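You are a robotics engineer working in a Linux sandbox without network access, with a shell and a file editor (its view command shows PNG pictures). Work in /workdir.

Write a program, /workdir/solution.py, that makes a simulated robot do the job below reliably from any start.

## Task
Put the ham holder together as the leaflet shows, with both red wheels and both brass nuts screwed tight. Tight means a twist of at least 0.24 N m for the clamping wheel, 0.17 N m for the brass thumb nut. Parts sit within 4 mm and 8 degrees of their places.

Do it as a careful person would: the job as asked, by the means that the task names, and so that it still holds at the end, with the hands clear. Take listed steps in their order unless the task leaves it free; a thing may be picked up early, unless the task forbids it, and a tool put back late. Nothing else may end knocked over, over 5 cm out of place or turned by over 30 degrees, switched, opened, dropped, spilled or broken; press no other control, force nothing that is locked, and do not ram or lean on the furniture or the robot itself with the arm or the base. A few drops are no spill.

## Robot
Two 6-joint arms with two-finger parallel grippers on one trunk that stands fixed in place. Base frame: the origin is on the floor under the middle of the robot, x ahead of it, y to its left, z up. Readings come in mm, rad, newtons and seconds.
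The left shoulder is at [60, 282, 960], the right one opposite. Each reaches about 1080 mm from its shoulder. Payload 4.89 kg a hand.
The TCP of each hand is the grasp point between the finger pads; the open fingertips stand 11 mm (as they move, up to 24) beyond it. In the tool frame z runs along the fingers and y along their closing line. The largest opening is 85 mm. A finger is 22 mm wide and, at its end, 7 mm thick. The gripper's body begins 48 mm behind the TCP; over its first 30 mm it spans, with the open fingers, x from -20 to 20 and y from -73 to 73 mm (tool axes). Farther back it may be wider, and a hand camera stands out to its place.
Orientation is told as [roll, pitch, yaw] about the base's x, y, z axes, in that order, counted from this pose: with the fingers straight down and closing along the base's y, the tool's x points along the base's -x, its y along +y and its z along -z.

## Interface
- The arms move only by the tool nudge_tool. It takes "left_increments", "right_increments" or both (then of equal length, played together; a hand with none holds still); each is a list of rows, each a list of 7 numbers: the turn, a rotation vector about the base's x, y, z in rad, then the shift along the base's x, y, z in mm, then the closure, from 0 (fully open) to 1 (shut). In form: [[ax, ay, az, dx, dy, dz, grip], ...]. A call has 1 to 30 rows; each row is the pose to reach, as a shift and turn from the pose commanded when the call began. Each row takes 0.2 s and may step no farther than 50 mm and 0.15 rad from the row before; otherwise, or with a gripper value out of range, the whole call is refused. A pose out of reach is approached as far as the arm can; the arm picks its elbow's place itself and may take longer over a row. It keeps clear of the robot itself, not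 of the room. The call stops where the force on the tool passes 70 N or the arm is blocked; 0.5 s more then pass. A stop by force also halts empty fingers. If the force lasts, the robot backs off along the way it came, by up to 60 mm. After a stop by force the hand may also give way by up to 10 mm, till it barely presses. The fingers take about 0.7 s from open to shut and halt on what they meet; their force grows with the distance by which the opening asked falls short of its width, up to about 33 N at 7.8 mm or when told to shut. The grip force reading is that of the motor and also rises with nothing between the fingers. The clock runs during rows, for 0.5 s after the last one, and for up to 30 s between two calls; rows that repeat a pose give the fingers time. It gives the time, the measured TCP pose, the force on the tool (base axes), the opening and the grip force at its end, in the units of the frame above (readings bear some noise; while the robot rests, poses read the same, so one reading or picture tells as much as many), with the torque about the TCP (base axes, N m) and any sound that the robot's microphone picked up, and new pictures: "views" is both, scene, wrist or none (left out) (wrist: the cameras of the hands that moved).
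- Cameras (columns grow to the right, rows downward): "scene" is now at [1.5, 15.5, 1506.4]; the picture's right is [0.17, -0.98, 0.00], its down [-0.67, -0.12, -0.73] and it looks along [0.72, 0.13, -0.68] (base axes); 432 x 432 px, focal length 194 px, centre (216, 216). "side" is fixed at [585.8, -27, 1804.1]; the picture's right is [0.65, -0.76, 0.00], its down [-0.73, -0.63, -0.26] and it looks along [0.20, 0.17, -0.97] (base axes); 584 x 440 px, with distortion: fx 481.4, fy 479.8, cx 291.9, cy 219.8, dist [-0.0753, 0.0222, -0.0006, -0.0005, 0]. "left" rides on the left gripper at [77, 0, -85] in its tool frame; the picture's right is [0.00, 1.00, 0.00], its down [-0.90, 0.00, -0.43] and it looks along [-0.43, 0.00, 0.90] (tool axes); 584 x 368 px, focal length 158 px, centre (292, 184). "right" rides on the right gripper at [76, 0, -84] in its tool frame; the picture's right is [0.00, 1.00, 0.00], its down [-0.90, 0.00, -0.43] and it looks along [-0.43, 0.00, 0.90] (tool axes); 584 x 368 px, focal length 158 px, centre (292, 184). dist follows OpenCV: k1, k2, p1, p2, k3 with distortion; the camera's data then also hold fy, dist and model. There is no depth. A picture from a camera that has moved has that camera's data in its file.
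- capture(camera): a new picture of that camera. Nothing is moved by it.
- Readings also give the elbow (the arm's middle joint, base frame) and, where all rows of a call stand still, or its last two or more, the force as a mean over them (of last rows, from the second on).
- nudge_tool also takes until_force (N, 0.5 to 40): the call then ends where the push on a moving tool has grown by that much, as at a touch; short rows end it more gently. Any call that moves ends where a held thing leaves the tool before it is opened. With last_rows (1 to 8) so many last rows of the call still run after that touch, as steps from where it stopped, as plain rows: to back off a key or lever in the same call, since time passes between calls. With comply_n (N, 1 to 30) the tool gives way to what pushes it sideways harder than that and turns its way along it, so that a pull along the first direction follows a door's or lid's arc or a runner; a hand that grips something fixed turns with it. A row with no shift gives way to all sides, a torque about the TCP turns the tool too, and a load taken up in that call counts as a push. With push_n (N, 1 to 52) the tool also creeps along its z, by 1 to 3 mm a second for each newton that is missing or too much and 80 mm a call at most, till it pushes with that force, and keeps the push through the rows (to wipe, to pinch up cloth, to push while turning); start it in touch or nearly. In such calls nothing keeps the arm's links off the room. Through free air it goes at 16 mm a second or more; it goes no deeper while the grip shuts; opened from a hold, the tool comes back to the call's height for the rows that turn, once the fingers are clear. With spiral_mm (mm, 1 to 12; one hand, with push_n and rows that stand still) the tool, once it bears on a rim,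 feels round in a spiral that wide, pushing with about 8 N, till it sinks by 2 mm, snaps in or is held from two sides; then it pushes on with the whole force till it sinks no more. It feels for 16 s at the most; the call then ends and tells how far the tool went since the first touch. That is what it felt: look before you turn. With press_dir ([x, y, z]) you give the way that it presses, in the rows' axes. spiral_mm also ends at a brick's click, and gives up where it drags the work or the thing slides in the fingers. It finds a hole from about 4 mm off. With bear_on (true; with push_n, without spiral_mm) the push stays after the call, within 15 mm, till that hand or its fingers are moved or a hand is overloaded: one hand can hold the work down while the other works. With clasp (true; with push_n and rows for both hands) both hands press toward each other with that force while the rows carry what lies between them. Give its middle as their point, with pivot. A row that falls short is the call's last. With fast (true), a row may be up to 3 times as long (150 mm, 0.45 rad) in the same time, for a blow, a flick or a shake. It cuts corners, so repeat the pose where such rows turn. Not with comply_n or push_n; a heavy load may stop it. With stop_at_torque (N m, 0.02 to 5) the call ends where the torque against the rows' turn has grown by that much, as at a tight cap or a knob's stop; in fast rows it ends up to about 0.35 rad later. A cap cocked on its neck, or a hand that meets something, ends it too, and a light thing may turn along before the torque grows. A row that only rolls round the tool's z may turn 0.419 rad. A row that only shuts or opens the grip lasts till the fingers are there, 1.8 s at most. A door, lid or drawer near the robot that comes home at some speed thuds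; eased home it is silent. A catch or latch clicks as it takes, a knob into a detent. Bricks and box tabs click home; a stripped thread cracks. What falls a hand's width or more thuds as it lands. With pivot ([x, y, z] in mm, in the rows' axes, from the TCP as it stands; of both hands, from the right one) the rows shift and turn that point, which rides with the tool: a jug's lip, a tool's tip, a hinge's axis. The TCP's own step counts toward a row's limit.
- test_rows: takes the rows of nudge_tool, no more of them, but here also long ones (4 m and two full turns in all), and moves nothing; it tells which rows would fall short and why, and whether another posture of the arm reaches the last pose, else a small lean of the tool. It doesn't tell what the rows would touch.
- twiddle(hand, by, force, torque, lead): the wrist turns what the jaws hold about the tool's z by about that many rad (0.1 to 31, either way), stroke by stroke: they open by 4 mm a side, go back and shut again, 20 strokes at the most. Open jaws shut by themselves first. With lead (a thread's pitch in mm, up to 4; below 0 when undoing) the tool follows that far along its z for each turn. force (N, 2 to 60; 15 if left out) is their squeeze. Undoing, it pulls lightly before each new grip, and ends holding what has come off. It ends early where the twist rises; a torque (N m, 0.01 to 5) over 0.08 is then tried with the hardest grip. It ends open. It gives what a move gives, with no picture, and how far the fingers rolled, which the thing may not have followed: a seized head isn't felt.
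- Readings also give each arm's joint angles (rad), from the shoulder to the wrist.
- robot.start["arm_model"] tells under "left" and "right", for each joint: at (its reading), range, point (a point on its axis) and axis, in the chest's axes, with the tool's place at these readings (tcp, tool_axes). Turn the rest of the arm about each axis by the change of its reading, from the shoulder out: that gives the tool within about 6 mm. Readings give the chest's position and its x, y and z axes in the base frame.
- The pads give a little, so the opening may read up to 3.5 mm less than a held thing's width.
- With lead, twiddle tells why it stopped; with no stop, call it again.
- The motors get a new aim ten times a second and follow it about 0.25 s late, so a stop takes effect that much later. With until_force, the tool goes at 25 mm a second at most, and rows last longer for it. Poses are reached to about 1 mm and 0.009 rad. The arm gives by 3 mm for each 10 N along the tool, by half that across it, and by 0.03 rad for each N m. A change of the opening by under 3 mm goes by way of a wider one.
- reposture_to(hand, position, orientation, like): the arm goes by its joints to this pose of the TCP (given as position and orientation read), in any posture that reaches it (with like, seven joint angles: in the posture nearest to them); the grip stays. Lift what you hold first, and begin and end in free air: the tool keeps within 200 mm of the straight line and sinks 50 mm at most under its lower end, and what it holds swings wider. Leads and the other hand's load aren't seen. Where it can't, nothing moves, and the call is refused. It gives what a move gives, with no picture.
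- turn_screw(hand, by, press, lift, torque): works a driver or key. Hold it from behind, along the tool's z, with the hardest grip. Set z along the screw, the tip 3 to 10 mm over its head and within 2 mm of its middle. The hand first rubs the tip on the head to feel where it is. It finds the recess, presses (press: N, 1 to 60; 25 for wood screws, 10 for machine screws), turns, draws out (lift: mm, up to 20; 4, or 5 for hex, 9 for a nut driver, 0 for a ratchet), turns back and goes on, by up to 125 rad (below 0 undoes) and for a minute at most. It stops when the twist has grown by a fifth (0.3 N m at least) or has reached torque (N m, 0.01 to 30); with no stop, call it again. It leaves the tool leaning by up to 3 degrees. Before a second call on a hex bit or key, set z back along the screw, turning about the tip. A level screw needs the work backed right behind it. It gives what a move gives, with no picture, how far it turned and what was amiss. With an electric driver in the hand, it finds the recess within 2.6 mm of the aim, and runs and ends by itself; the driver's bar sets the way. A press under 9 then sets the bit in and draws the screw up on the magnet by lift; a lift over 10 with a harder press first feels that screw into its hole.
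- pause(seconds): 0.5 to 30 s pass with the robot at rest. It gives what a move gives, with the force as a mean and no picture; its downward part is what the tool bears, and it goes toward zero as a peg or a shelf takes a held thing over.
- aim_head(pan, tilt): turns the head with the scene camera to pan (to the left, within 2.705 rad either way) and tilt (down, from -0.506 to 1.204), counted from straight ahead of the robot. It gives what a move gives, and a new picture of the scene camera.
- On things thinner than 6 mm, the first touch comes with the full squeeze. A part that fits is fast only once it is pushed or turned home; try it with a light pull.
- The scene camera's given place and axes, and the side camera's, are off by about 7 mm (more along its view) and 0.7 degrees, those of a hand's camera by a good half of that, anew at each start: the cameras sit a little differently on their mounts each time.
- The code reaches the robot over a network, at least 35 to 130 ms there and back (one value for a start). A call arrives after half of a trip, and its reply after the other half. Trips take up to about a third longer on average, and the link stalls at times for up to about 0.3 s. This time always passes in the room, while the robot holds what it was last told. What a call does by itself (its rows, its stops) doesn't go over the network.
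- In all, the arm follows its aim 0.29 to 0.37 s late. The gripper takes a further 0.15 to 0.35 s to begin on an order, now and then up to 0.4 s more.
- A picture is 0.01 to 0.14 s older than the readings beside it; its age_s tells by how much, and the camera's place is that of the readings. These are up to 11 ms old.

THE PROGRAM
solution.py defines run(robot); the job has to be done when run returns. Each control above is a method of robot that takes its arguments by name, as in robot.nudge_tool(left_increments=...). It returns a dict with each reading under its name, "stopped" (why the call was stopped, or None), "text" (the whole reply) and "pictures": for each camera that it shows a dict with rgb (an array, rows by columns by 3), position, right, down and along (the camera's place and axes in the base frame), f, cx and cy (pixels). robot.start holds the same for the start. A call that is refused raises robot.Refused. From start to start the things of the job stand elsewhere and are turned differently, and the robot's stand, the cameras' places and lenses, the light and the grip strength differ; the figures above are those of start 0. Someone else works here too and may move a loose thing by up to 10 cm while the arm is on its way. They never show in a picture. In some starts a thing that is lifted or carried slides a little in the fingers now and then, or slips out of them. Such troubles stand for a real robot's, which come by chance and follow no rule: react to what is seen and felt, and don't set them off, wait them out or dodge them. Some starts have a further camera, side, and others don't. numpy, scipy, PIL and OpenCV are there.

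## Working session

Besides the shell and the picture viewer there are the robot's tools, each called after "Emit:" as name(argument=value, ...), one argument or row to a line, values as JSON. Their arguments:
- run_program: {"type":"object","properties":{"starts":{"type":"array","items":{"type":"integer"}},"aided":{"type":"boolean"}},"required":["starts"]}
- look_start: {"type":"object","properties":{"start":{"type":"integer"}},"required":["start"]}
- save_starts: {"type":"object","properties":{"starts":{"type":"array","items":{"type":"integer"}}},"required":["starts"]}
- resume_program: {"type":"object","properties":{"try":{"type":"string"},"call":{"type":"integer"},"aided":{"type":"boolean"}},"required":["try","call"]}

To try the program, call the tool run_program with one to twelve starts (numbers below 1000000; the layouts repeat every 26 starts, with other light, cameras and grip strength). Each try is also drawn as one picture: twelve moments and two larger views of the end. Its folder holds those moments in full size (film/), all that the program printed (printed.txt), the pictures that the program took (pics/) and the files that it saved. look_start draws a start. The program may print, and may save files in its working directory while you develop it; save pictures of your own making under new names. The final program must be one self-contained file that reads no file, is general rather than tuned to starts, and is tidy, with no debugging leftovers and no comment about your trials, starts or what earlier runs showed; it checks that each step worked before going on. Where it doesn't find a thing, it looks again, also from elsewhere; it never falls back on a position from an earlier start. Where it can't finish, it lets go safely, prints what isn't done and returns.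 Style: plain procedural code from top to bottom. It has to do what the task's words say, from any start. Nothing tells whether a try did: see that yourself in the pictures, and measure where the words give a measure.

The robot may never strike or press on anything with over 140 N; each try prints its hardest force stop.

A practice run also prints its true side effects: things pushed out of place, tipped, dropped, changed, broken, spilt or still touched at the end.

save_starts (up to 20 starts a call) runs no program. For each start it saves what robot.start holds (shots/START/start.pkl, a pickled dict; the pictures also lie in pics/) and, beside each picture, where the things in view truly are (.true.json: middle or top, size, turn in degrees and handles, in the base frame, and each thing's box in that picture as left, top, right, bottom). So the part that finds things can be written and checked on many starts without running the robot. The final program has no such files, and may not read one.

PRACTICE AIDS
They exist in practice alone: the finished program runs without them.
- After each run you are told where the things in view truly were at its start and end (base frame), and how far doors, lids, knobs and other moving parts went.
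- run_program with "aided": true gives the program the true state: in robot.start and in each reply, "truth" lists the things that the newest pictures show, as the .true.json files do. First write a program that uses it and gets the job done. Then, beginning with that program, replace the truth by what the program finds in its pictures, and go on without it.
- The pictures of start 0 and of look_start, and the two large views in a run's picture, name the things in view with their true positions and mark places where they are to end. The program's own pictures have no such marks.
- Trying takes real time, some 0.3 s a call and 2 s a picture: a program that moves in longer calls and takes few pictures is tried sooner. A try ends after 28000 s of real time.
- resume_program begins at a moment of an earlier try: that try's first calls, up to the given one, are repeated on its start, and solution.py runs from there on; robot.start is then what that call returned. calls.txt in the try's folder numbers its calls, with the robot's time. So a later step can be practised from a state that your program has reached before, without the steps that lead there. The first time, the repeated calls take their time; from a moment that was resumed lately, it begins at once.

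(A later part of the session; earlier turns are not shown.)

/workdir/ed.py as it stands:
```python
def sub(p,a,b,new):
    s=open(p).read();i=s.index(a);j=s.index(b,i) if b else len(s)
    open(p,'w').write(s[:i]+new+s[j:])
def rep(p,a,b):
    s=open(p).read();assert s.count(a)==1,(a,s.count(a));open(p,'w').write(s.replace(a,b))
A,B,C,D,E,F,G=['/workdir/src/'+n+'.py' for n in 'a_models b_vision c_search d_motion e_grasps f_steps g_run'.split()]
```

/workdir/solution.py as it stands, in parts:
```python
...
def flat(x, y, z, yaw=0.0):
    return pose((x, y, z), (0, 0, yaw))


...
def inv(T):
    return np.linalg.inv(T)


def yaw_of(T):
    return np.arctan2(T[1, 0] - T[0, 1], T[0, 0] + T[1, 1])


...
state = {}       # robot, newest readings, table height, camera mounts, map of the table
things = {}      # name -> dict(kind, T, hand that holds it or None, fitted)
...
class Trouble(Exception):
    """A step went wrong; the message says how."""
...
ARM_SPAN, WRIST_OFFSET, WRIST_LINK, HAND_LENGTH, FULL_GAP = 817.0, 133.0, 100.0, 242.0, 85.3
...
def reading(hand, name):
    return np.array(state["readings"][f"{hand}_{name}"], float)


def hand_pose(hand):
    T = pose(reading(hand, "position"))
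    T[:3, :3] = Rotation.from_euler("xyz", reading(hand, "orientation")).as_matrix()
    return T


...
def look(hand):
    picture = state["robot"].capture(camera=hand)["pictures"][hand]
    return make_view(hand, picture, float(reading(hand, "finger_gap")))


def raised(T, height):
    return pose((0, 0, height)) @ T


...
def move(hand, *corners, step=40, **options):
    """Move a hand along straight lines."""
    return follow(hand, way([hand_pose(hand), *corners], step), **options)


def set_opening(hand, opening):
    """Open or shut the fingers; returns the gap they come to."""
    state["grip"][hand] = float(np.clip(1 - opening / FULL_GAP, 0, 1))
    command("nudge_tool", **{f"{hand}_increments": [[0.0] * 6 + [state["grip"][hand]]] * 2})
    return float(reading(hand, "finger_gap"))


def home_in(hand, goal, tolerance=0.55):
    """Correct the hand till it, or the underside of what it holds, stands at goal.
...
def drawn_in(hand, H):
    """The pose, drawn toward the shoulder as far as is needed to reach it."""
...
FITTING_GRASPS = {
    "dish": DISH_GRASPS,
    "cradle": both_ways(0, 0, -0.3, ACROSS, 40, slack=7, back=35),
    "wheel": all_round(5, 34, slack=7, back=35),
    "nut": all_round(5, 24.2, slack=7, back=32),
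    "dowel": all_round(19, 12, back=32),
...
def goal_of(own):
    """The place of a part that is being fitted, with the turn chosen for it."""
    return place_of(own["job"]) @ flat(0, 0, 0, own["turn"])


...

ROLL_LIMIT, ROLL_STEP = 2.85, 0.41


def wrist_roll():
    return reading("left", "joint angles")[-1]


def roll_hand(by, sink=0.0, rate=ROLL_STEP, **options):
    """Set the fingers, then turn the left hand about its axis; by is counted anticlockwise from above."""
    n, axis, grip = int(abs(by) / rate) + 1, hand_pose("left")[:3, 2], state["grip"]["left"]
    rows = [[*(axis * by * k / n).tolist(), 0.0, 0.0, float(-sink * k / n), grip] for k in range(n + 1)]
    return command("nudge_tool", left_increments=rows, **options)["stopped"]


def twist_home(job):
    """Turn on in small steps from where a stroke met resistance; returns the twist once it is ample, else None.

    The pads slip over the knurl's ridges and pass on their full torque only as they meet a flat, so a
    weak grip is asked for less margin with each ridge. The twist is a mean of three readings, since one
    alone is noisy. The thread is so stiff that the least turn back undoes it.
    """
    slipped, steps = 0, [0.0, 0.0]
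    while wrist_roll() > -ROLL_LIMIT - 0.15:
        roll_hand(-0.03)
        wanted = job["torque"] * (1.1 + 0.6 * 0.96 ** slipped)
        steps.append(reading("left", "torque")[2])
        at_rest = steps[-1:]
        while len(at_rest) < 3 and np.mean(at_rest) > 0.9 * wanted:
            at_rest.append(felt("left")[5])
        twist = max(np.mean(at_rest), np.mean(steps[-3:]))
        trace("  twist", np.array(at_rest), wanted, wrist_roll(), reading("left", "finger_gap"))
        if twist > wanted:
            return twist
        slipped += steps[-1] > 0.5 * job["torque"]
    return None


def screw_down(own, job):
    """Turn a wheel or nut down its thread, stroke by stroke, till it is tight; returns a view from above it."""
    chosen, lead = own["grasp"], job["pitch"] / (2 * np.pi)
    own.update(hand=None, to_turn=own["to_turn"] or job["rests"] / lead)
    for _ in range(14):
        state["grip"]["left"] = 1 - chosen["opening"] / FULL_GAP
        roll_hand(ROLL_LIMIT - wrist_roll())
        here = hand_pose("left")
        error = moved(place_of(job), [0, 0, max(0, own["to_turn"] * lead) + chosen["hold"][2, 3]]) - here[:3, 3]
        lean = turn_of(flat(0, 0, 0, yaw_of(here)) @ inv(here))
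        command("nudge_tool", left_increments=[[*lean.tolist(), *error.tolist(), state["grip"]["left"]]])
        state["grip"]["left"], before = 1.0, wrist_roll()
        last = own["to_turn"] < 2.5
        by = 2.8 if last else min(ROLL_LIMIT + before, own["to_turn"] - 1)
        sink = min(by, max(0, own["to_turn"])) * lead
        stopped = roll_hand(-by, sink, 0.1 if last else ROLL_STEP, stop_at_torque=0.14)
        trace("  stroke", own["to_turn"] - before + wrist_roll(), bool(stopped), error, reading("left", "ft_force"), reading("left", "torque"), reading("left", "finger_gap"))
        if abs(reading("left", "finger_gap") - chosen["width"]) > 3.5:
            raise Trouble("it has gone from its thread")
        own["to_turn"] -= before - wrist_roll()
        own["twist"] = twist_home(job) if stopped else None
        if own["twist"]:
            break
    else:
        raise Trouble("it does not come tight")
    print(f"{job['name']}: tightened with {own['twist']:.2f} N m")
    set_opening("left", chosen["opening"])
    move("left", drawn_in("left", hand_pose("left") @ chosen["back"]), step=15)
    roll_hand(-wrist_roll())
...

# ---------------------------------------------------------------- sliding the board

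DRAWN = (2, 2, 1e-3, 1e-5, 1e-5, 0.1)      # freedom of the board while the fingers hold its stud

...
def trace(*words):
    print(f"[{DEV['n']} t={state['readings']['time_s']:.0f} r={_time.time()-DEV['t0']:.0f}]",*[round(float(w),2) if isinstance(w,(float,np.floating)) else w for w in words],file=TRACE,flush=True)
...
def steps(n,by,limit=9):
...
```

Emit:
run_program(
  starts=[10,22,16,5,9,4,18,2],
  aided=true,
)

```text
start 10: the program crashed; ended at 537 s after 390 calls; force stops 0; side effects: ham cradle is still touched; picture: runs/065_start10/film.png
truly, at the start (base frame, mm): ham holder board middle [875.0, 196.0, 824.0], turned -95.0 degrees; fat dish middle [1000.0, 518.0, 748.0], turned -118.0 degrees; ham cradle middle [744.0, 525.0, 763.0], turned -121.0 degrees; wooden post middle [972.0, -129.0, 795.0], turned -100.0 degrees; dowel middle [693.0, 324.0, 760.0], turned -76.0 degrees; cross arm middle [827.0, -159.0, 772.0], turned -116.0 degrees; hoof saddle middle [741.0, -47.0, 753.0], turned -90.0 degrees; clamp bar middle [691.0, 114.0, 750.0], turned 19.0 degrees; clamping wheel middle [688.0, 432.0, 750.0], turned -98.0 degrees; brass thumb nut middle [700.0, 237.0, 748.0], turned -65.0 degrees; clamping wheel middle [741.0, 406.0, 750.0], turned -93.0 degrees; brass thumb nut middle [750.0, 221.0, 748.0], turned -90.0 degrees; dowel holder middle [693.0, 324.0, 750.0], turned -76.0 degrees
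truly, at the end (base frame, mm): ham holder board middle [875.0, 197.0, 824.0], turned -95.0 degrees; fat dish middle [885.0, 312.0, 772.0], turned -121.0 degrees; ham cradle middle [885.0, 311.0, 790.0], turned -100.0 degrees; wooden post middle [972.0, -129.0, 795.0], turned -100.0 degrees; dowel middle [693.0, 324.0, 760.0], turned -76.0 degrees; cross arm middle [827.0, -159.0, 772.0], turned -116.0 degrees; hoof saddle middle [741.0, -47.0, 753.0], turned -90.0 degrees; clamp bar middle [691.0, 114.0, 750.0], turned 19.0 degrees; clamping wheel middle [688.0, 432.0, 750.0], turned -98.0 degrees; brass thumb nut middle [700.0, 237.0, 748.0], turned -65.0 degrees; clamping wheel middle [885.0, 311.0, 781.0], turned -97.0 degrees; brass thumb nut middle [750.0, 221.0, 748.0], turned -90.0 degrees; dowel holder middle [693.0, 324.0, 750.0], turned -76.0 degrees; leaflet middle [1136.0, 163.0, 873.0], turned -95.0 degrees
VARIANT pass
 advance 0.86 wh -91 z771 cr 0 rel 4 33335 wh -97 z771 cr 0 rel -2
 cradle to -0.09 gap 40.0 T 0.5 wh -97 z771 cr -5 rel 3
 advance 0.1 wh -92 z771 cr -5 rel 8 0346 wh -97 z771 cr -5 rel 3
 cradle to 0.09 gap 39.9 T -0.63 wh -97 z771 cr 5 rel -7
 advance 0.04 wh -95 z771 cr 5 rel -5 46 wh -97 z771 cr 5 rel -7
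 cradle to -0.09 gap 40.0 T 0.57 wh -97 z771 cr -5 rel 3
 advance 0.08 wh -94 z771 cr -5 rel 6 347 wh -97 z771 cr -5 rel 3
 cradle to 0.09 gap 39.7 T -0.61 wh -97 z771 cr 5 rel -7
 advance 0.04 wh -96 z771 cr 5 rel -6 47 wh -97 z771 cr 5 rel -7
 cradle to -0.09 gap 40.1 T 0.6 wh -97 z771 cr -5 rel 3
 advance 0.07 wh -94 z771 cr -5 rel 6 346 wh -97 z771 cr -5 rel 3
 cradle to 0.09 gap 40.0 T -0.7 wh -97 z771 cr 5 rel -7
 advance 0.05 wh -95 z771 cr 5 rel -5 45 wh -97 z771 cr 5 rel -7
 cradle to -0.09 gap 39.9 T 0.53 wh -97 z771 cr -5 rel 3
 advance 0.07 wh -93 z771 cr -5 rel 7 246 wh -97 z771 cr -5 rel 3
 cradle to 0.09 gap 39.9 T -0.67 wh -97 z771 cr 5 rel -7
 advance 0.07 wh -94 z771 cr 5 rel -4 336 wh -97 z771 cr 5 rel -7
 cradle to -0.09 gap 40.1 T 0.47 wh -97 z771 cr -5 rel 3
 advance 0.07 wh -95 z771 cr -5 rel 5 447 wh -97 z771 cr -5 rel 3
 cradle to 0.09 gap 40.3 T -0.63 wh -97 z771 cr 5 rel -7
 advance 0.08 wh -94 z771 cr 5 rel -4 346 wh -97 z771 cr 5 rel -7
 cradle to -0.09 gap 39.9 T 0.52 wh -97 z771 cr -5 rel 3
 advance 0.07 wh -94 z771 cr -5 rel 6 447 wh -97 z771 cr -5 rel 3
 cradle to 0.09 gap 40.0 T -0.6 wh -97 z771 cr 5 rel -7
 advance 0.05 wh -95 z771 cr 5 rel -5 46 wh -97 z771 cr 5 rel -7
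 cradle to -0.09 gap 40.0 T 0.5 wh -97 z771 cr -5 rel 3
 advance 0.07 wh -95 z771 cr -5 rel 5 446 wh -97 z771 cr -5 rel 3
 cradle to 0.09 gap 39.8 T -0.72 wh -97 z771 cr 5 rel -7
 advance 0.04 wh -96 z771 cr 5 rel -6 47 wh -97 z771 cr 5 rel -7
 cradle to -0.09 gap 40.1 T 0.47 wh -97 z771 cr -5 rel 3
 advance 0.07 wh -93 z771 cr -5 rel 7 246 wh -97 z771 cr -5 rel 3
time cap
Traceback (most recent call last):
  File "solution.py", line 2135, in run
    raise RuntimeError('experiment only')
RuntimeError: experiment only

start 22: the program crashed; ended at 525 s after 401 calls; force stops 0; side effects: ham dish is still touched; ham cradle is still touched; picture: runs/065_start22/film.png
truly, at the start (base frame, mm): ham holder board middle [916.0, 226.0, 824.0], turned -84.0 degrees; fat dish middle [948.0, 548.0, 748.0], turned -76.0 degrees; ham cradle middle [712.0, 465.0, 763.0], turned -93.0 degrees; wooden post middle [1013.0, -135.0, 795.0], turned -122.0 degrees; dowel middle [687.0, 286.0, 760.0], turned -76.0 degrees; cross arm middle [802.0, -170.0, 772.0], turned -72.0 degrees; hoof saddle middle [807.0, -36.0, 753.0], turned -90.0 degrees; clamp bar middle [740.0, 88.0, 750.0], turned -10.0 degrees; clamping wheel middle [667.0, 354.0, 750.0], turned -67.0 degrees; brass thumb nut middle [672.0, 176.0, 748.0], turned -94.0 degrees; clamping wheel middle [776.0, 375.0, 750.0], turned -115.0 degrees; brass thumb nut middle [783.0, 311.0, 748.0], turned -82.0 degrees; dowel holder middle [687.0, 286.0, 750.0], turned -76.0 degrees
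truly, at the end (base frame, mm): ham holder board middle [915.0, 227.0, 824.0], turned -83.0 degrees; fat dish middle [901.0, 342.0, 772.0], turned -67.0 degrees; ham cradle middle [902.0, 341.0, 790.0], turned -78.0 degrees; wooden post middle [1013.0, -135.0, 795.0], turned -122.0 degrees; cross arm middle [802.0, -170.0, 772.0], turned -72.0 degrees; hoof saddle middle [807.0, -36.0, 753.0], turned -90.0 degrees; clamp bar middle [740.0, 88.0, 750.0], turned -10.0 degrees; clamping wheel middle [902.0, 341.0, 781.0], turned -82.0 degrees; brass thumb nut middle [672.0, 176.0, 748.0], turned -94.0 degrees; clamping wheel middle [776.0, 375.0, 750.0], turned -115.0 degrees; brass thumb nut middle [783.0, 311.0, 748.0], turned -82.0 degrees; dowel holder middle [687.0, 286.0, 750.0], turned -76.0 degrees; leaflet middle [1169.0, 231.0, 873.0], turned -86.0 degrees
VARIANT pass
 advance 1.12 wh -73 z771 cr 0 rel 10 007 wh -77 z771 cr 0 rel 6
 cradle to -0.09 gap 40.2 T 0.69 wh -76 z771 cr -5 rel 12
 advance 0.17 wh -73 z771 cr -5 rel 15 001114 wh -82 z771 cr -5 rel 6
 cradle to 0.09 gap 39.7 T -0.61 wh -82 z771 cr 4 rel -3
 advance 0.05 wh -80 z771 cr 4 rel -1 46 wh -80 z771 cr 4 rel -1
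 cradle to -0.09 gap 39.8 T 0.59 wh -80 z771 cr -5 rel 8
 advance 0.17 wh -76 z771 cr -5 rel 12 000246 wh -82 z771 cr -5 rel 6
 cradle to 0.09 gap 40.0 T -0.61 wh -82 z771 cr 4 rel -3
 advance 0.04 wh -80 z771 cr 4 rel -1 46 wh -81 z771 cr 4 rel -2
 cradle to -0.09 gap 39.9 T 0.63 wh -81 z771 cr -5 rel 7
 advance 0.17 wh -78 z771 cr -5 rel 10 013245 wh -82 z771 cr -5 rel 6
 cradle to 0.09 gap 40.0 T -0.57 wh -82 z771 cr 4 rel -3
 advance 0.04 wh -79 z771 cr 4 rel 0 45 wh -79 z771 cr 4 rel 0
 cradle to -0.09 gap 40.1 T 0.69 wh -79 z771 cr -5 rel 9
 advance 0.14 wh -75 z771 cr -5 rel 13 00004 wh -82 z771 cr -5 rel 6
 cradle to 0.09 gap 40.0 T -0.57 wh -82 z771 cr 4 rel -3
 advance 0.02 wh -80 z771 cr 4 rel -1 5 wh -81 z771 cr 4 rel -2
 cradle to -0.09 gap 40.1 T 0.76 wh -81 z771 cr -5 rel 7
 advance 0.17 wh -76 z771 cr -5 rel 12 000246 wh -82 z771 cr -5 rel 6
 cradle to 0.09 gap 40.1 T -0.52 wh -82 z771 cr 4 rel -3
 advance 0.05 wh -79 z771 cr 4 rel 0 45 wh -79 z771 cr 4 rel 0
 cradle to -0.09 gap 40.2 T 0.67 wh -79 z771 cr -5 rel 9
 advance 0.13 wh -76 z771 cr -5 rel 12 00025 wh -82 z771 cr -5 rel 6
 cradle to 0.09 gap 40.2 T -0.68 wh -82 z771 cr 4 rel -3
 advance 0.05 wh -80 z771 cr 4 rel -1 36 wh -81 z771 cr 4 rel -2
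 cradle to -0.09 gap 40.1 T 0.72 wh -81 z771 cr -5 rel 7
 advance 0.14 wh -76 z771 cr -5 rel 12 00024 wh -82 z771 cr -5 rel 6
 cradle to 0.09 gap 40.0 T -0.55 wh -82 z771 cr 4 rel -3
 advance 0.04 wh -81 z771 cr 4 rel -2 46 wh -81 z771 cr 4 rel -2
 cradle to -0.09 gap 40.0 T 0.77 wh -81 z771 cr -5 rel 7
 advance 0.14 wh -76 z771 cr -5 rel 12 01024 wh -82 z771 cr -5 rel 6
time cap
Traceback (most recent call last):
  File "solution.py", line 2135, in run
    raise RuntimeError('experiment only')
RuntimeError: experiment only

start 16: the program crashed; ended at 529 s after 426 calls; force stops 0; side effects: none; picture: runs/065_start16/film.png
truly, at the start (base frame, mm): ham holder board middle [907.0, 204.0, 824.0], turned -89.0 degrees; fat dish middle [1008.0, 546.0, 748.0], turned -119.0 degrees; ham cradle middle [736.0, 516.0, 763.0], turned -97.0 degrees; wooden post middle [917.0, -125.0, 795.0], turned -84.0 degrees; dowel middle [699.0, 325.0, 760.0], turned -85.0 degrees; cross arm middle [748.0, -167.0, 772.0], turned -74.0 degrees; hoof saddle middle [712.0, -32.0, 753.0], turned -90.0 degrees; clamp bar middle [713.0, 74.0, 750.0], turned 0.0 degrees; clamping wheel middle [700.0, 442.0, 750.0], turned -85.0 degrees; brass thumb nut middle [682.0, 196.0, 748.0], turned -95.0 degrees; clamping wheel middle [765.0, 439.0, 750.0], turned -87.0 degrees; brass thumb nut middle [767.0, 324.0, 748.0], turned -61.0 degrees; dowel holder middle [699.0, 325.0, 750.0], turned -85.0 degrees
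truly, at the end (base frame, mm): ham holder board middle [907.0, 205.0, 824.0], turned -89.0 degrees; fat dish middle [904.0, 320.0, 772.0], turned -116.0 degrees; ham cradle middle [904.0, 320.0, 790.0], turned -84.0 degrees; wooden post middle [917.0, -125.0, 795.0], turned -84.0 degrees; dowel middle [699.0, 325.0, 760.0], turned -85.0 degrees; cross arm middle [748.0, -167.0, 772.0], turned -74.0 degrees; hoof saddle middle [712.0, -32.0, 753.0], turned -90.0 degrees; clamp bar middle [713.0, 74.0, 750.0], turned 0.0 degrees; clamping wheel middle [904.0, 320.0, 781.0], turned -85.0 degrees; brass thumb nut middle [682.0, 196.0, 748.0], turned -95.0 degrees; clamping wheel middle [765.0, 439.0, 750.0], turned -87.0 degrees; brass thumb nut middle [767.0, 324.0, 748.0], turned -61.0 degrees; dowel holder middle [699.0, 325.0, 750.0], turned -85.0 degrees; leaflet middle [1172.0, 125.0, 873.0], turned -84.0 degrees
VARIANT pass
cradle: it is not where it was
 advance 1.12 wh -76 z771 cr 0 rel 13 002145 wh -80 z771 cr 0 rel 9
 cradle to -0.09 gap 40.2 T 0.46 wh -80 z771 cr -4 rel 13
 advance 0.26 wh -76 z771 cr -4 rel 17 000010146 wh -88 z771 cr -4 rel 5
 cradle to 0.09 gap 39.9 T -0.51 wh -87 z771 cr 5 rel -3
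 advance 0.26 wh -83 z771 cr 5 rel 1 443332145 wh -83 z771 cr 5 rel 1
 cradle to -0.09 gap 40.2 T 0.72 wh -83 z771 cr -4 rel 10
 advance 0.24 wh -78 z771 cr -4 rel 15 00000135 wh -88 z771 cr -4 rel 5
 cradle to 0.09 gap 40.0 T -0.45 wh -87 z771 cr 5 rel -3
 advance 0.26 wh -83 z771 cr 5 rel 1 443332245 wh -83 z771 cr 5 rel 1
 cradle to -0.09 gap 39.8 T 0.58 wh -83 z771 cr -4 rel 10
 advance 0.26 wh -79 z771 cr -4 rel 14 000002246 wh -88 z771 cr -4 rel 5
 cradle to 0.09 gap 40.1 T -0.52 wh -87 z771 cr 5 rel -3
 advance 0.05 wh -85 z771 cr 5 rel -1 44 wh -85 z771 cr 5 rel -1
 cradle to -0.09 gap 40.1 T 0.59 wh -85 z771 cr -4 rel 8
 advance 0.23 wh -81 z771 cr -4 rel 12 00002135 wh -88 z771 cr -4 rel 5
 cradle to 0.09 gap 39.8 T -0.61 wh -88 z771 cr 5 rel -4
 advance 0.29 wh -84 z771 cr 5 rel 0 3444332245 wh -85 z771 cr 5 rel -1
 cradle to -0.09 gap 40.0 T 0.67 wh -85 z771 cr -4 rel 8
 advance 0.24 wh -79 z771 cr -4 rel 14 00001145 wh -87 z771 cr -4 rel 6
 cradle to 0.09 gap 39.9 T -0.52 wh -87 z771 cr 5 rel -3
 advance 0.04 wh -84 z771 cr 5 rel 0 35 wh -85 z771 cr 5 rel -1
 cradle to -0.09 gap 40.1 T 0.62 wh -85 z771 cr -4 rel 8
 advance 0.23 wh -81 z771 cr -4 rel 12 01022235 wh -88 z771 cr -4 rel 5
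 cradle to 0.09 gap 39.9 T -0.61 wh -87 z771 cr 5 rel -3
 advance 0.02 wh -85 z771 cr 5 rel -1 5 wh -85 z771 cr 5 rel -1
 cradle to -0.09 gap 39.9 T 0.61 wh -85 z771 cr -4 rel 8
 advance 0.22 wh -82 z771 cr -4 rel 11 00033335 wh -88 z771 cr -4 rel 5
 cradle to 0.09 gap 39.9 T -0.52 wh -88 z771 cr 5 rel -4
 advance 0.05 wh -84 z771 cr 5 rel 0 35 wh -85 z771 cr 5 rel -1
time cap
Traceback (most recent call last):
  File "solution.py", line 2135, in run
    raise RuntimeError('experiment only')
RuntimeError: experiment only

start 5: the program crashed; ended at 506 s after 413 calls; force stops 0; side effects: ham knob0 is still touched; picture: runs/065_start5/film.png
truly, at the start (base frame, mm): ham holder board middle [915.0, 210.0, 824.0], turned -78.0 degrees; fat dish middle [906.0, 515.0, 748.0], turned -82.0 degrees; ham cradle middle [709.0, 487.0, 763.0], turned -114.0 degrees; wooden post middle [988.0, -122.0, 795.0], turned -105.0 degrees; dowel middle [669.0, 324.0, 760.0], turned -78.0 degrees; cross arm middle [806.0, -150.0, 772.0], turned -86.0 degrees; hoof saddle middle [752.0, -48.0, 753.0], turned -93.0 degrees; clamp bar middle [712.0, 130.0, 750.0], turned -22.0 degrees; clamping wheel middle [675.0, 395.0, 750.0], turned -97.0 degrees; brass thumb nut middle [675.0, 243.0, 748.0], turned -68.0 degrees; clamping wheel middle [759.0, 394.0, 750.0], turned -86.0 degrees; brass thumb nut middle [760.0, 287.0, 748.0], turned -103.0 degrees; dowel holder middle [669.0, 324.0, 750.0], turned -78.0 degrees
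truly, at the end (base frame, mm): ham holder board middle [915.0, 211.0, 824.0], turned -78.0 degrees; fat dish middle [891.0, 324.0, 772.0], turned -71.0 degrees; ham cradle middle [891.0, 323.0, 790.0], turned -73.0 degrees; wooden post middle [988.0, -122.0, 795.0], turned -105.0 degrees; dowel middle [669.0, 324.0, 760.0], turned -78.0 degrees; cross arm middle [806.0, -150.0, 772.0], turned -86.0 degrees; hoof saddle middle [752.0, -48.0, 753.0], turned -93.0 degrees; clamp bar middle [712.0, 130.0, 750.0], turned -22.0 degrees; clamping wheel middle [891.0, 323.0, 781.0], turned -77.0 degrees; brass thumb nut middle [675.0, 243.0, 748.0], turned -68.0 degrees; clamping wheel middle [759.0, 394.0, 750.0], turned -86.0 degrees; brass thumb nut middle [760.0, 287.0, 748.0], turned -103.0 degrees; dowel holder middle [669.0, 324.0, 750.0], turned -78.0 degrees; leaflet middle [1169.0, 283.0, 873.0], turned -94.0 degrees
VARIANT pass
 advance 1.01 wh -69 z771 cr 0 rel 9 07 wh -71 z771 cr 0 rel 7
 cradle to -0.09 gap 39.6 T 0.65 wh -71 z771 cr -5 rel 12
 advance 0.2 wh -68 z771 cr -5 rel 15 0111048 wh -77 z771 cr -5 rel 6
 cradle to 0.09 gap 39.9 T -0.47 wh -77 z771 cr 5 rel -4
 advance 0.35 wh -77 z771 cr 5 rel -4 444433321245 wh -77 z771 cr 5 rel -4
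 cradle to -0.09 gap 40.0 T 0.59 wh -77 z771 cr -5 rel 6
 advance 0.14 wh -73 z771 cr -5 rel 10 00346 wh -77 z771 cr -5 rel 6
 cradle to 0.09 gap 40.0 T -0.49 wh -77 z771 cr 5 rel -4
 advance 0.35 wh -77 z771 cr 5 rel -4 444433221145 wh -77 z771 cr 5 rel -4
 cradle to -0.09 gap 39.9 T 0.69 wh -77 z771 cr -5 rel 6
 advance 0.14 wh -73 z771 cr -5 rel 10 00346 wh -77 z771 cr -5 rel 6
 cradle to 0.09 gap 39.9 T -0.54 wh -77 z771 cr 5 rel -4
 advance 0.02 wh -77 z771 cr 5 rel -4 5 wh -77 z771 cr 5 rel -4
 cradle to -0.09 gap 40.0 T 0.62 wh -77 z771 cr -5 rel 6
 advance 0.12 wh -72 z771 cr -5 rel 11 0034 wh -77 z771 cr -5 rel 6
 cradle to 0.09 gap 39.9 T -0.49 wh -77 z771 cr 5 rel -4
 advance 0.35 wh -76 z771 cr 5 rel -3 344432321245 wh -76 z771 cr 5 rel -3
 cradle to -0.09 gap 39.7 T 0.51 wh -76 z771 cr -5 rel 7
 advance 0.15 wh -73 z771 cr -5 rel 10 01345 wh -77 z771 cr -5 rel 6
 cradle to 0.09 gap 39.8 T -0.48 wh -77 z771 cr 5 rel -4
 advance 0.02 wh -77 z771 cr 5 rel -4 4 wh -77 z771 cr 5 rel -4
 cradle to -0.09 gap 40.0 T 0.61 wh -77 z771 cr -5 rel 6
 advance 0.14 wh -73 z771 cr -5 rel 10 00346 wh -77 z771 cr -5 rel 6
 cradle to 0.09 gap 39.9 T -0.6 wh -77 z771 cr 5 rel -4
 advance 0.02 wh -77 z771 cr 5 rel -4 4 wh -77 z771 cr 5 rel -4
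 cradle to -0.09 gap 39.9 T 0.56 wh -77 z771 cr -5 rel 6
 advance 0.14 wh -73 z771 cr -5 rel 10 00345 wh -77 z771 cr -5 rel 6
 cradle to 0.09 gap 40.0 T -0.52 wh -77 z771 cr 5 rel -4
 advance 0.02 wh -77 z771 cr 5 rel -4 5 wh -77 z771 cr 5 rel -4
 cradle to -0.09 gap 39.9 T 0.66 wh -77 z771 cr -5 rel 6
 advance 0.14 wh -74 z771 cr -5 rel 9 01345 wh -77 z771 cr -5 rel 6
 cradle to 0.09 gap 39.9 T -0.47 wh -77 z771 cr 5 rel -4
time cap
Traceback (most recent call last):
  File "solution.py", line 2135, in run
    raise RuntimeError('experiment only')
RuntimeError: experiment only

start 9: the program crashed; ended at 334 s after 224 calls; force stops 0; side effects: ham knob0 is still touched; picture: runs/065_start9/film.png
truly, at the start (base frame, mm): ham holder board middle [862.0, 192.0, 824.0], turned -91.0 degrees; fat dish middle [967.0, 547.0, 748.0], turned -103.0 degrees; ham cradle middle [725.0, 462.0, 763.0], turned -103.0 degrees; wooden post middle [1062.0, -80.0, 795.0], turned -82.0 degrees; dowel middle [707.0, 331.0, 760.0], turned -78.0 degrees; cross arm middle [818.0, -160.0, 772.0], turned -124.0 degrees; hoof saddle middle [740.0, -40.0, 753.0], turned -90.0 degrees; clamp bar middle [686.0, 91.0, 750.0], turned -3.0 degrees; clamping wheel middle [678.0, 388.0, 750.0], turned -92.0 degrees; brass thumb nut middle [646.0, 301.0, 748.0], turned -101.0 degrees; clamping wheel middle [750.0, 390.0, 750.0], turned -90.0 degrees; brass thumb nut middle [697.0, 232.0, 748.0], turned -110.0 degrees; dowel holder middle [707.0, 331.0, 750.0], turned -78.0 degrees
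truly, at the end (base frame, mm): ham holder board middle [862.0, 193.0, 824.0], turned -90.0 degrees; fat dish middle [863.0, 307.0, 772.0], turned -106.0 degrees; ham cradle middle [863.0, 308.0, 790.0], turned -90.0 degrees; wooden post middle [1062.0, -80.0, 795.0], turned -82.0 degrees; dowel middle [707.0, 331.0, 760.0], turned -78.0 degrees; cross arm middle [818.0, -160.0, 772.0], turned -124.0 degrees; hoof saddle middle [740.0, -40.0, 753.0], turned -90.0 degrees; clamp bar middle [686.0, 91.0, 750.0], turned -3.0 degrees; clamping wheel middle [863.0, 308.0, 782.0], turned 108.0 degrees; brass thumb nut middle [646.0, 301.0, 748.0], turned -101.0 degrees; clamping wheel middle [750.0, 390.0, 750.0], turned -90.0 degrees; brass thumb nut middle [697.0, 232.0, 748.0], turned -110.0 degrees; dowel holder middle [707.0, 331.0, 750.0], turned -78.0 degrees; leaflet middle [1100.0, 230.0, 873.0], turned -96.0 degrees
VARIANT scan
 advance 1.63 wh -76 z771 cr 0 rel 14 015 wh -80 z771 cr 0 rel 10
 lift [  0.    0.3   0.1  -2.7   0.1  -5.6   0.3  -9.2   1.2  -9.9   2.8 -10.9]
 twist [-0.09, -0.04, -0.03, -0.06, -0.3, -0.02, 0.02, 0.02, 0.01, 0.06] wh -80 z772 cr 0 rel 10
 lift [ 0.  -0.7  0.3 -4.9  0.3 -5.   0.5 -8.3  1.5 -8.7  2.9 -9.6]
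 twist [0.02, -0.02, -0.03, -0.03, -0.33, 0.01, 0.02, 0.01, -0.01, 0.0] wh -39 z772 cr 0 rel -39
 lift [ 0.   0.7  0.1 -2.6  0.6 -2.3  0.8 -5.1  0.8 -8.1  2.7 -9.7]
 twist [-0.01, -0.05, -0.03, -0.03, -0.45, -0.13, 0.03, -0.01, 0.05, 0.0] wh 103 z772 cr 0 rel 13
Traceback (most recent call last):
  File "solution.py", line 2135, in run
    raise RuntimeError('experiment only')
RuntimeError: experiment only

start 4: the program crashed; ended at 357 s after 229 calls; force stops 0; side effects: ham knob0 is still touched; picture: runs/065_start4/film.png
truly, at the start (base frame, mm): ham holder board middle [912.0, 241.0, 824.0], turned -91.0 degrees; fat dish middle [939.0, 563.0, 748.0], turned -95.0 degrees; ham cradle middle [734.0, 482.0, 763.0], turned -69.0 degrees; wooden post middle [981.0, -76.0, 795.0], turned -61.0 degrees; dowel middle [662.0, 317.0, 760.0], turned -95.0 degrees; cross arm middle [728.0, -161.0, 772.0], turned -113.0 degrees; hoof saddle middle [706.0, -8.0, 753.0], turned -78.0 degrees; clamp bar middle [704.0, 109.0, 750.0], turned 31.0 degrees; clamping wheel middle [751.0, 314.0, 750.0], turned -100.0 degrees; brass thumb nut middle [669.0, 235.0, 748.0], turned -104.0 degrees; clamping wheel middle [696.0, 393.0, 750.0], turned -108.0 degrees; brass thumb nut middle [768.0, 239.0, 748.0], turned -70.0 degrees; dowel holder middle [662.0, 317.0, 750.0], turned -95.0 degrees
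truly, at the end (base frame, mm): ham holder board middle [911.0, 242.0, 824.0], turned -91.0 degrees; fat dish middle [914.0, 358.0, 772.0], turned -97.0 degrees; ham cradle middle [913.0, 357.0, 790.0], turned -91.0 degrees; wooden post middle [981.0, -76.0, 795.0], turned -61.0 degrees; dowel middle [662.0, 317.0, 760.0], turned -95.0 degrees; cross arm middle [728.0, -161.0, 772.0], turned -113.0 degrees; hoof saddle middle [706.0, -8.0, 753.0], turned -78.0 degrees; clamp bar middle [704.0, 109.0, 750.0], turned 31.0 degrees; clamping wheel middle [913.0, 357.0, 782.0], turned 17.0 degrees; brass thumb nut middle [669.0, 235.0, 748.0], turned -104.0 degrees; clamping wheel middle [696.0, 393.0, 750.0], turned -108.0 degrees; brass thumb nut middle [768.0, 239.0, 748.0], turned -70.0 degrees; dowel holder middle [662.0, 317.0, 750.0], turned -95.0 degrees; leaflet middle [1183.0, 266.0, 873.0], turned -97.0 degrees
VARIANT scan
 advance 2.25 wh -168 z771 cr 0 rel 13 000321245 wh -172 z771 cr 0 rel 9
 lift [  0.1  -0.8   0.1  -0.9   0.2  -5.4   0.2  -8.6   1.6 -10.3   2.8 -11.2]
 twist [-0.16, -0.16, -0.15, -0.11, -0.25, 0.07, 0.01, 0.03, 0.09, 0.09] wh -172 z771 cr 0 rel 9
 lift [  0.    0.5   0.3  -1.1   0.6  -2.7   0.6  -4.7   0.3  -6.6   3.  -10.2]
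 twist [0.03, -0.06, -0.05, -0.06, -0.42, 0.03, 0.0, 0.02, 0.02, -0.03] wh -132 z772 cr 0 rel -41
 lift [ 0.   0.2  0.   0.6  0.1 -2.1  0.7 -4.5  0.8 -8.7  2.4 -9.8]
 twist [-0.04, -0.05, -0.03, -0.07, -0.44, 0.01, 0.02, 0.01, -0.01, 0.04] wh 12 z772 cr 0 rel 13
Traceback (most recent call last):
  File "solution.py", line 2135, in run
    raise RuntimeError('experiment only')
RuntimeError: experiment only

start 18: the program crashed; ended at 355 s after 247 calls; force stops 0; side effects: ham knob1 is still touched; picture: runs/065_start18/film.png
truly, at the start (base frame, mm): ham holder board middle [913.0, 241.0, 824.0], turned -78.0 degrees; fat dish middle [962.0, 578.0, 748.0], turned -121.0 degrees; ham cradle middle [740.0, 527.0, 763.0], turned -95.0 degrees; wooden post middle [934.0, -136.0, 795.0], turned -91.0 degrees; dowel middle [690.0, 314.0, 760.0], turned -62.0 degrees; cross arm middle [758.0, -183.0, 772.0], turned -81.0 degrees; hoof saddle middle [706.0, -18.0, 753.0], turned -86.0 degrees; clamp bar middle [672.0, 126.0, 750.0], turned -21.0 degrees; clamping wheel middle [683.0, 386.0, 750.0], turned -73.0 degrees; brass thumb nut middle [674.0, 250.0, 748.0], turned -92.0 degrees; clamping wheel middle [755.0, 269.0, 750.0], turned -88.0 degrees; brass thumb nut middle [767.0, 168.0, 748.0], turned -64.0 degrees; dowel holder middle [690.0, 314.0, 750.0], turned -62.0 degrees
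truly, at the end (base frame, mm): ham holder board middle [913.0, 242.0, 824.0], turned -78.0 degrees; fat dish middle [888.0, 355.0, 772.0], turned -110.0 degrees; ham cradle middle [889.0, 355.0, 790.0], turned -73.0 degrees; wooden post middle [934.0, -136.0, 795.0], turned -91.0 degrees; dowel middle [690.0, 314.0, 760.0], turned -62.0 degrees; cross arm middle [758.0, -183.0, 772.0], turned -81.0 degrees; hoof saddle middle [706.0, -18.0, 753.0], turned -86.0 degrees; clamp bar middle [672.0, 126.0, 750.0], turned -21.0 degrees; clamping wheel middle [683.0, 386.0, 750.0], turned -73.0 degrees; brass thumb nut middle [674.0, 250.0, 748.0], turned -92.0 degrees; clamping wheel middle [889.0, 355.0, 781.0], turned -88.0 degrees; brass thumb nut middle [767.0, 168.0, 748.0], turned -64.0 degrees; dowel holder middle [690.0, 314.0, 750.0], turned -62.0 degrees; leaflet middle [1168.0, 226.0, 873.0], turned -98.0 degrees
VARIANT reverse
 advance 2.03 wh -156 z771 cr 0 rel 12 0022235 wh -160 z771 cr 0 rel 8
 cradle to 0.04 gap 40.2 T -0.04 wh -160 z771 cr 2 rel 6
 reverse 3000100111001100000000011000011100000100 wh -90 z771 cr 2 rel -14
 advance 1.32 wh -153 z771 cr 2 rel 13 0116 wh -157 z771 cr 2 rel 9
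 cradle to 0.09 gap 40.0 T -0.54 wh -157 z771 cr 5 rel 6
 reverse 1101011110100000100100110001010110101100 wh -88 z771 cr 5 rel -15
Traceback (most recent call last):
  File "solution.py", line 2135, in run
    raise RuntimeError('experiment only')
RuntimeError: experiment only

start 2: the program crashed; ended at 358 s after 243 calls; force stops 0; side effects: ham knob1 is still touched; picture: runs/065_start2/film.png
truly, at the start (base frame, mm): ham holder board middle [895.0, 200.0, 824.0], turned -84.0 degrees; fat dish middle [952.0, 574.0, 748.0], turned -65.0 degrees; ham cradle middle [708.0, 526.0, 763.0], turned -111.0 degrees; wooden post middle [1012.0, -92.0, 795.0], turned -109.0 degrees; dowel middle [745.0, 303.0, 760.0], turned -85.0 degrees; cross arm middle [769.0, -158.0, 772.0], turned -94.0 degrees; hoof saddle middle [793.0, -51.0, 753.0], turned -100.0 degrees; clamp bar middle [734.0, 119.0, 750.0], turned 28.0 degrees; clamping wheel middle [665.0, 411.0, 750.0], turned -110.0 degrees; brass thumb nut middle [681.0, 253.0, 748.0], turned -108.0 degrees; clamping wheel middle [679.0, 333.0, 750.0], turned -104.0 degrees; brass thumb nut middle [737.0, 234.0, 748.0], turned -68.0 degrees; dowel holder middle [745.0, 303.0, 750.0], turned -85.0 degrees
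truly, at the end (base frame, mm): ham holder board middle [894.0, 200.0, 824.0], turned -84.0 degrees; fat dish middle [881.0, 315.0, 772.0], turned -58.0 degrees; ham cradle middle [882.0, 315.0, 790.0], turned -79.0 degrees; wooden post middle [1012.0, -92.0, 795.0], turned -109.0 degrees; dowel middle [745.0, 303.0, 760.0], turned -85.0 degrees; cross arm middle [769.0, -158.0, 772.0], turned -94.0 degrees; hoof saddle middle [793.0, -51.0, 753.0], turned -100.0 degrees; clamp bar middle [734.0, 119.0, 750.0], turned 28.0 degrees; clamping wheel middle [665.0, 411.0, 750.0], turned -110.0 degrees; brass thumb nut middle [681.0, 253.0, 748.0], turned -108.0 degrees; clamping wheel middle [882.0, 315.0, 781.0], turned -94.0 degrees; brass thumb nut middle [737.0, 234.0, 748.0], turned -68.0 degrees; dowel holder middle [745.0, 303.0, 750.0], turned -85.0 degrees; leaflet middle [1176.0, 115.0, 873.0], turned -87.0 degrees
VARIANT reverse
 advance 1.76 wh -158 z771 cr 0 rel 16 0005 wh -163 z771 cr 0 rel 11
 cradle to 0.04 gap 40.1 T -0.04 wh -163 z771 cr 3 rel 8
 reverse 0000101000100100011000000100100110010000 wh -94 z771 cr 3 rel -13
 advance 1.35 wh -158 z771 cr 3 rel 13 1007 wh -164 z771 cr 3 rel 7
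 cradle to 0.09 gap 40.1 T -0.56 wh -163 z771 cr 5 rel 6
 reverse 0010000000100101000100000000000001110110 wh -94 z771 cr 5 rel -15
Traceback (most recent call last):
  File "solution.py", line 2135, in run
    raise RuntimeError('experiment only')
RuntimeError: experiment only
```

```bash
cd /workdir; cp -r src src_v8; python3 - <<'E'
exec(open('ed.py').read())
rep(F,"ROLL_LIMIT, ROLL_STEP = 2.85, 0.41\n","ROLL_LIMIT, ROLL_STEP = 2.85, 0.41\nCRADLE_PLAY = 0.083      # how far the cradle can turn either way on its square boss\n")
rep(F,"def twist_home(job):","def twist_home(own, job):")
rep(F,'''        slipped += steps[-1] > 0.5 * job["torque"]
''','''        if steps[-1] > 0.5 * job["torque"]:
            slipped += 1
        else:
            own["to_turn"] -= 0.03
''')
rep(F,'''def screw_down(own, job):
    """Turn a wheel or nut down its thread, stroke by stroke, till it is tight; returns a view from above it."""
    chosen, lead = own["grasp"], job["pitch"] / (2 * np.pi)
    own.update(hand=None, to_turn=own["to_turn"] or job["rests"] / lead)
''','''def tighten(own, job):
    """Turn a wheel or nut down its thread, stroke by stroke, till it is tight; returns how far it ran freely."""
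    chosen, lead = own["grasp"], job["pitch"] / (2 * np.pi)
    at_first = own["to_turn"] or job["rests"] / lead
    own.update(hand=None, to_turn=at_first)
''')
sub(F,'''        own["twist"] = twist_home(job) if stopped else None''','''

# ---------------------------------------------------------------- sliding the board''','''        own["twist"] = twist_home(own, job) if stopped else None
        if own["twist"]:
            set_opening("left", chosen["opening"])
            return at_first - own["to_turn"]
    raise Trouble("it does not come tight")


def turn_cradle(sense):
    """With the open fingers round its wheel, take the cradle and turn it to the end of its play (1: anticlockwise)."""
    cradle = things["cradle"]
    chosen = min(FITTING_GRASPS["cradle"], key=lambda g: abs(yaw_of(cradle["T"] @ g["hold"])))
    H = raised(cradle["T"] @ chosen["hold"], 0.7)
    state["grip"]["left"] = 1 - chosen["opening"] / FULL_GAP
    roll_hand(-wrist_roll())
    move("left", raised(H, 9))
    if move("left", H, step=4, until_force=5):
        raise Trouble("the fingers met something")
    home_in("left", H)
    if abs(set_opening("left", 0) - chosen["width"]) > 3:
        raise Trouble("the fingers did not get the cradle")
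    for _ in range(14):
        roll_hand(0.02 * sense)
        trace("  cradle", sense, np.degrees(yaw_of(hand_pose("left") @ inv(H))), reading("left", "torque")[2], reading("left", "ft_force"), reading("left", "finger_gap"))
        if -sense * reading("left", "torque")[2] > 0.25:
            break
    else:
        raise Trouble("the cradle finds no stop on its boss")
    cradle["T"] = goal_of(cradle) @ flat(0, 0, 0, sense * CRADLE_PLAY)
    set_opening("left", chosen["opening"])
    move("left", raised(hand_pose("left"), 9))


def bind_on_cradle(own, job):
    """Take up the cradle's play, which would let its wheel come loose.

    The wheel is tightened with the cradle turned along with it, and the cradle is then turned against it.
    """
    for _ in range(3):
        turn_cradle(-1)
        tighten(own, job)
        turn_cradle(1)
        if tighten(own, job) < 0.9:
            return
    raise Trouble("it does not stay tight")


def screw_down(own, job):
    """Screw a wheel or nut tight and draw the hand back; returns a view from there."""
    tighten(own, job)
    if job["name"] == "wheel 1":
        bind_on_cradle(own, job)
    print(f"{job['name']}: tightened with {own['twist']:.2f} N m")
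    move("left", drawn_in("left", hand_pose("left") @ own["grasp"]["back"]), step=15)
    roll_hand(-wrist_roll())
    return look("left")
''')
E
python3 clean.py; cp solution.py clean_v9.py; cat x11.py; cat sm.py; python3 sm.py 044 | cut -c1-200; python3 sm.py 037 | cut -c1-160; tail -1 runs/061_start53/trace.txt runs/060_start53/calls.txt; grep -n "PLAY" src/*.py | head
```

```text
unused top-level: []
2020 lines
plain_run=run
def run(robot):
    try:
        plain_run(Spy(robot));print("TWIST",[round(float(t['twist']),2) for t in things.values() if t.get('twist')])
    except Exception as e:
        import traceback;traceback.print_exc(file=TRACE);print('FAILED',repr(e))
    finally: dump();TRACE.flush()
"""summary of a run: sm.py 034 [-v]"""
import sys,glob,re
for f in sorted(glob.glob(f'runs/{sys.argv[1]}_*/trace.txt'),key=lambda f:int(f.split('start')[1].split('/')[0])):
    cur=None;out=[];tr=[];last=''
    for l in open(f):
        m=re.match(r'\[\d+ t=\d+ r=\d+\] (\S+( \d)?)$',l.strip())
        if m: cur=m.group(1);out.append('|'+cur.replace(' ','')[:3]+cur[-1]*cur[-1].isdigit())
        m=re.search(r'  lower (\w+) (\S+)',l)
        if m and m.group(1)=='True': out.append(str(round(float(m.group(2)))))
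        if ' shift ' in l: out.append('sh')
        if 'TROUBLE' in l: out.append('TR');tr.append(l.strip()[:110])
        if 'SOUND' in l or '70 N' in l or 'blocked' in l: tr.append(l.strip()[:130])
        if l.startswith('['): last=l.split(']')[0]
    print(f.split('/')[1],last+']',' '.join(out).replace(' |','|'))
    for t in tr[:8]: print('      ',t)
    print('      ',open(f.replace('trace','printed')).read().strip().split('\n')[-1][:150])
044_start39 [569 t=1071 r=1492] |dis 0|cra 0|whe1 8|pos sh sh 0|dow 0|arm sh|whe2 10 8|sad 0|bar 18 17 18 0|nut1 12 12 13 6|nut2 9 6
       TWIST [0.49, 0.41, 0.25, 0.24]
044_start40 [545 t=980 r=1426] |dis -1|cra 3 0|whe1 8|pos sh 0|dow 0|arm sh 34|whe2 7|sad 0|bar 17 0|nut1 6|nut2 6
       TWIST [0.48, 0.38, 0.25, 0.27]
044_start41 [617 t=1049 r=1568] |dis|cra 0|whe1 8|pos sh 0|dow 0|arm sh 20 0|whe2 7|sad 0|bar 0|nut1 11 12 12 12 11 13 6|nut2 12 6
       TWIST [0.4, 0.43, 0.26, 0.23]
044_start42 [660 t=1168 r=1797] |dis 1|cra 4 3 0|whe1 8|pos sh 130 0|dow 0|arm sh 0|whe2 sh 14 7|sad sh 0|bar 0|nut1 6|nut2 6
       TWIST [0.46, 0.35, 0.24, 0.23]
044_start43 [683 t=1177 r=1789] |dis TR|dis|cra 0|whe1 8|pos sh 0|dow 0|arm 23 19 0|whe2 14 14 7|sad -1|bar 0|nut1 6|nut2 6
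       [43 t=82 r=91] TROUBLE dish: it has slipped out of the fingers
       TWIST [0.51, 0.36, 0.22, 0.21]
044_start44 [607 t=1086 r=1603] |dis|cra 0|whe1 9 8|pos sh 130 0|dow 0|arm sh 30|whe2 8|sad 0|bar 6 0|nut1 12 6|nut2 6
       TWIST [0.46, 0.37, 0.22, 0.22]
044_start45 [649 t=1126 r=1687] |dis|cra 0|whe1 8|pos sh 0|dow 0|arm sh 20 0|whe2 13 13 8|sad 0|bar 1|nut1 12 6|nut2 6
       TWIST [0.53, 0.43, 0.22, 0.21]
044_start46 [414 t=950 r=1128] |dis|cra -1|whe1 8|pos sh TR|pos sh TR|pos TR|pos TR|pos TR|pos TR|pos TR|pos TR
       [143 t=275 r=369] TROUBLE post: it has slipped out of the fingers
       [187 t=360 r=440] TROUBLE post: it has slipped out of the fingers
       [225 t=441 r=544] TROUBLE post: the post is nowhere to be seen
       [264 t=549 r=663] TROUBLE post: the post is nowhere to be seen
       [297 t=632 r=754] TROUBLE post: the post is nowhere to be seen
       [336 t=737 r=877] TROUBLE post: the post is nowhere to be seen
       [375 t=843 r=1002] TROUBLE post: the post is nowhere to be seen
       [414 t=950 r=1128] TROUBLE post: the post is nowhere to be seen
       TWIST [0.49]
044_start47 [539 t=956 r=1402] |dis -2|cra 0|whe1 14 12 7|pos sh 0|dow 15 14 15 0|arm sh 20 0|whe2 8|sad 0|bar 0|nut1 6|nut2 11 11 6
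       TWIST [0.46, 0.35, 0.24, 0.26]
044_start48 [497 t=934 r=1330] |dis -1|cra 0|whe1 8|pos sh 130 1|dow 0|arm sh|whe2 8|sad 0|bar 0|nut1 6|nut2 6
       TWIST [0.67, 0.4, 0.25, 0.25]
044_start49 [542 t=955 r=1431] |dis 0|cra 0|whe1 8|pos sh sh 130 130 0|dow 15 15 0|arm sh|whe2 7|sad 0|bar 18 0|nut1 12 6|nut2 6
       TWIST [0.63, 0.41, 0.25, 0.24]
044_start50 [712 t=1124 r=1861] |dis TR|dis|cra 0|whe1 11 8|pos sh 129 0|dow 15 0|arm|whe2 7|sad 0|bar 0|nut1 6|nut2 6
       [43 t=78 r=99] TROUBLE dish: it has shifted too far in the fingers
       TWIST [0.53, 0.4, 0.22, 0.21]
037_start26 [524 t=955 r=2471] |dis 0|cra 2 0|whe1 8|pos sh 0|dow 0|arm sh 20 0|whe2 8|sad 0|bar 17 0|nut1 6|nut2 6
       TWIST [0.6, 0.38, 0.28, 0.23]
037_start27 [725 t=1231 r=3408] |dis|cra 0|whe1 8|pos sh 130 130 0|dow 0|arm sh|whe2 7|sad 0|bar 0|nut1 6|nut2 6
       TWIST [0.42, 0.37, 0.21, 0.2]
037_start28 [590 t=1078 r=2809] |dis 0|cra TR|cra sh sh 0|whe1 8|pos sh 0|dow 16 1|arm sh 34|whe2 7|sad 43 0|bar 0|nut1 6|nut2 6
       [58 t=107 r=225] TROUBLE cradle: it has slipped out of the fingers
       TWIST [0.51, 0.36, 0.24, 0.29]
037_start29 [694 t=1160 r=3179] |dis 2 -1|cra TR|cra 0|whe1 9 8|pos sh 130 130 130 0|dow 15 0|arm sh|whe2 sh 8|sad 15 0|bar 18 15 16 0|nut1 6|nut2 6
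       [58 t=105 r=216] TROUBLE cradle: it is not where it was
       TWIST [0.42, 0.36, 0.23, 0.25]
037_start30 [648 t=1105 r=3007] |dis|cra 0|whe1 9 8|pos sh 0|dow 15 0|arm 0|whe2 7|sad 0|bar -1|nut1 12 6|nut2 11 6
       TWIST [0.4, 0.35, 0.21, 0.21]
037_start31 [608 t=1084 r=2894] |dis 0|cra 0|whe1 TR|whe1 8|pos sh 130 130 130 0|dow 0|arm sh 31 0|whe2 sh 8|sad 0|bar 0|nut1 10 6|nut2 6
       [88 t=158 r=387] TROUBLE wheel 1: it is not where it was
       TWIST [0.52, 0.37, 0.31, 0.25]
037_start32 [614 t=1099 r=2930] |dis TR|dis -1|cra 0|whe1 8|pos sh 144 145 145 130 0|dow 0|arm 20 20 20 20 20 20 20 0|whe2 7|sad 0|bar 0|nut1 6|nut2 6
       [43 t=81 r=172] TROUBLE dish: it has slipped out of the fingers
       TWIST [0.41, 0.36, 0.23, 0.23]
037_start33 [510 t=930 r=2424] |dis 0|cra 0|whe1 8|pos sh 130 130 131 0|dow 0|arm 20 0|whe2 13 8|sad 0|bar 17 16 0|nut1 6|nut2 6
       TWIST [0.52, 0.38, 0.25, 0.27]
037_start34 [629 t=1122 r=3025] |dis -2|cra 0|whe1 13 14 8|pos sh 0|dow 0|arm sh|whe2 TR|whe2 13 14 7|sad 36 0|bar 0|nut1 12 12 12 8 6|nut2 6
       [272 t=508 r=1165] TROUBLE wheel 2: it is not where it was
       TWIST [0.49, 0.37, 0.26, 0.23]
037_start35 [691 t=1254 r=3146] |dis -1|cra 2 0|whe1 8|pos sh sh sh 130 130 130 130 130 130 0|dow 14 0|arm sh 20 0|whe2 TR|whe2 7|sad 43 19 10 0|bar -1|nut1 6|n
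       [329 t=633 r=1348] TROUBLE wheel 2: it is not where it was
       TWIST [0.4, 0.34, 0.21, 0.23]
037_start36 [586 t=1022 r=2737] |dis 1|cra 0|whe1 8|pos sh 130 0|dow 0|arm sh 0|whe2 13 11 7|sad 35 0|bar 1|nut1 12 6|nut2 6
       TWIST [0.67, 0.37, 0.28, 0.25]
037_start37 [626 t=1146 r=2894] |dis -1|cra TR|cra 0|whe1 8|pos sh TR|pos sh TR|pos sh 0|dow 15 0|arm sh|whe2 7|sad 0|bar 0|nut1 6|nut2 6
       [54 t=94 r=188] TROUBLE cradle: it is not where it was
       [175 t=358 r=870] TROUBLE post: it has slipped out of the fingers
       [189 t=386 r=918] TROUBLE post: its holes lie the other way round
       TWIST [0.54, 0.39, 0.24, 0.24]
src/b_vision.py:157:PLAY = (0.4, 0.4, 1e-3, 1e-5, 1e-5, 0.008)   # that of a part in its place
src/f_steps.py:258:CRADLE_PLAY = 0.083      # how far the cradle can turn either way on its square boss
src/f_steps.py:346:    cradle["T"] = goal_of(cradle) @ flat(0, 0, 0, sense * CRADLE_PLAY)
src/g_run.py:116:        fit([things[job["on"]]], [view], PLAY, spans=(3, 2.5, 1.5, 1.5))
src/g_run.py:139:    quality, T = locate_near(own, [view], goal, PLAY)tail: option used in invalid context -- 1
```

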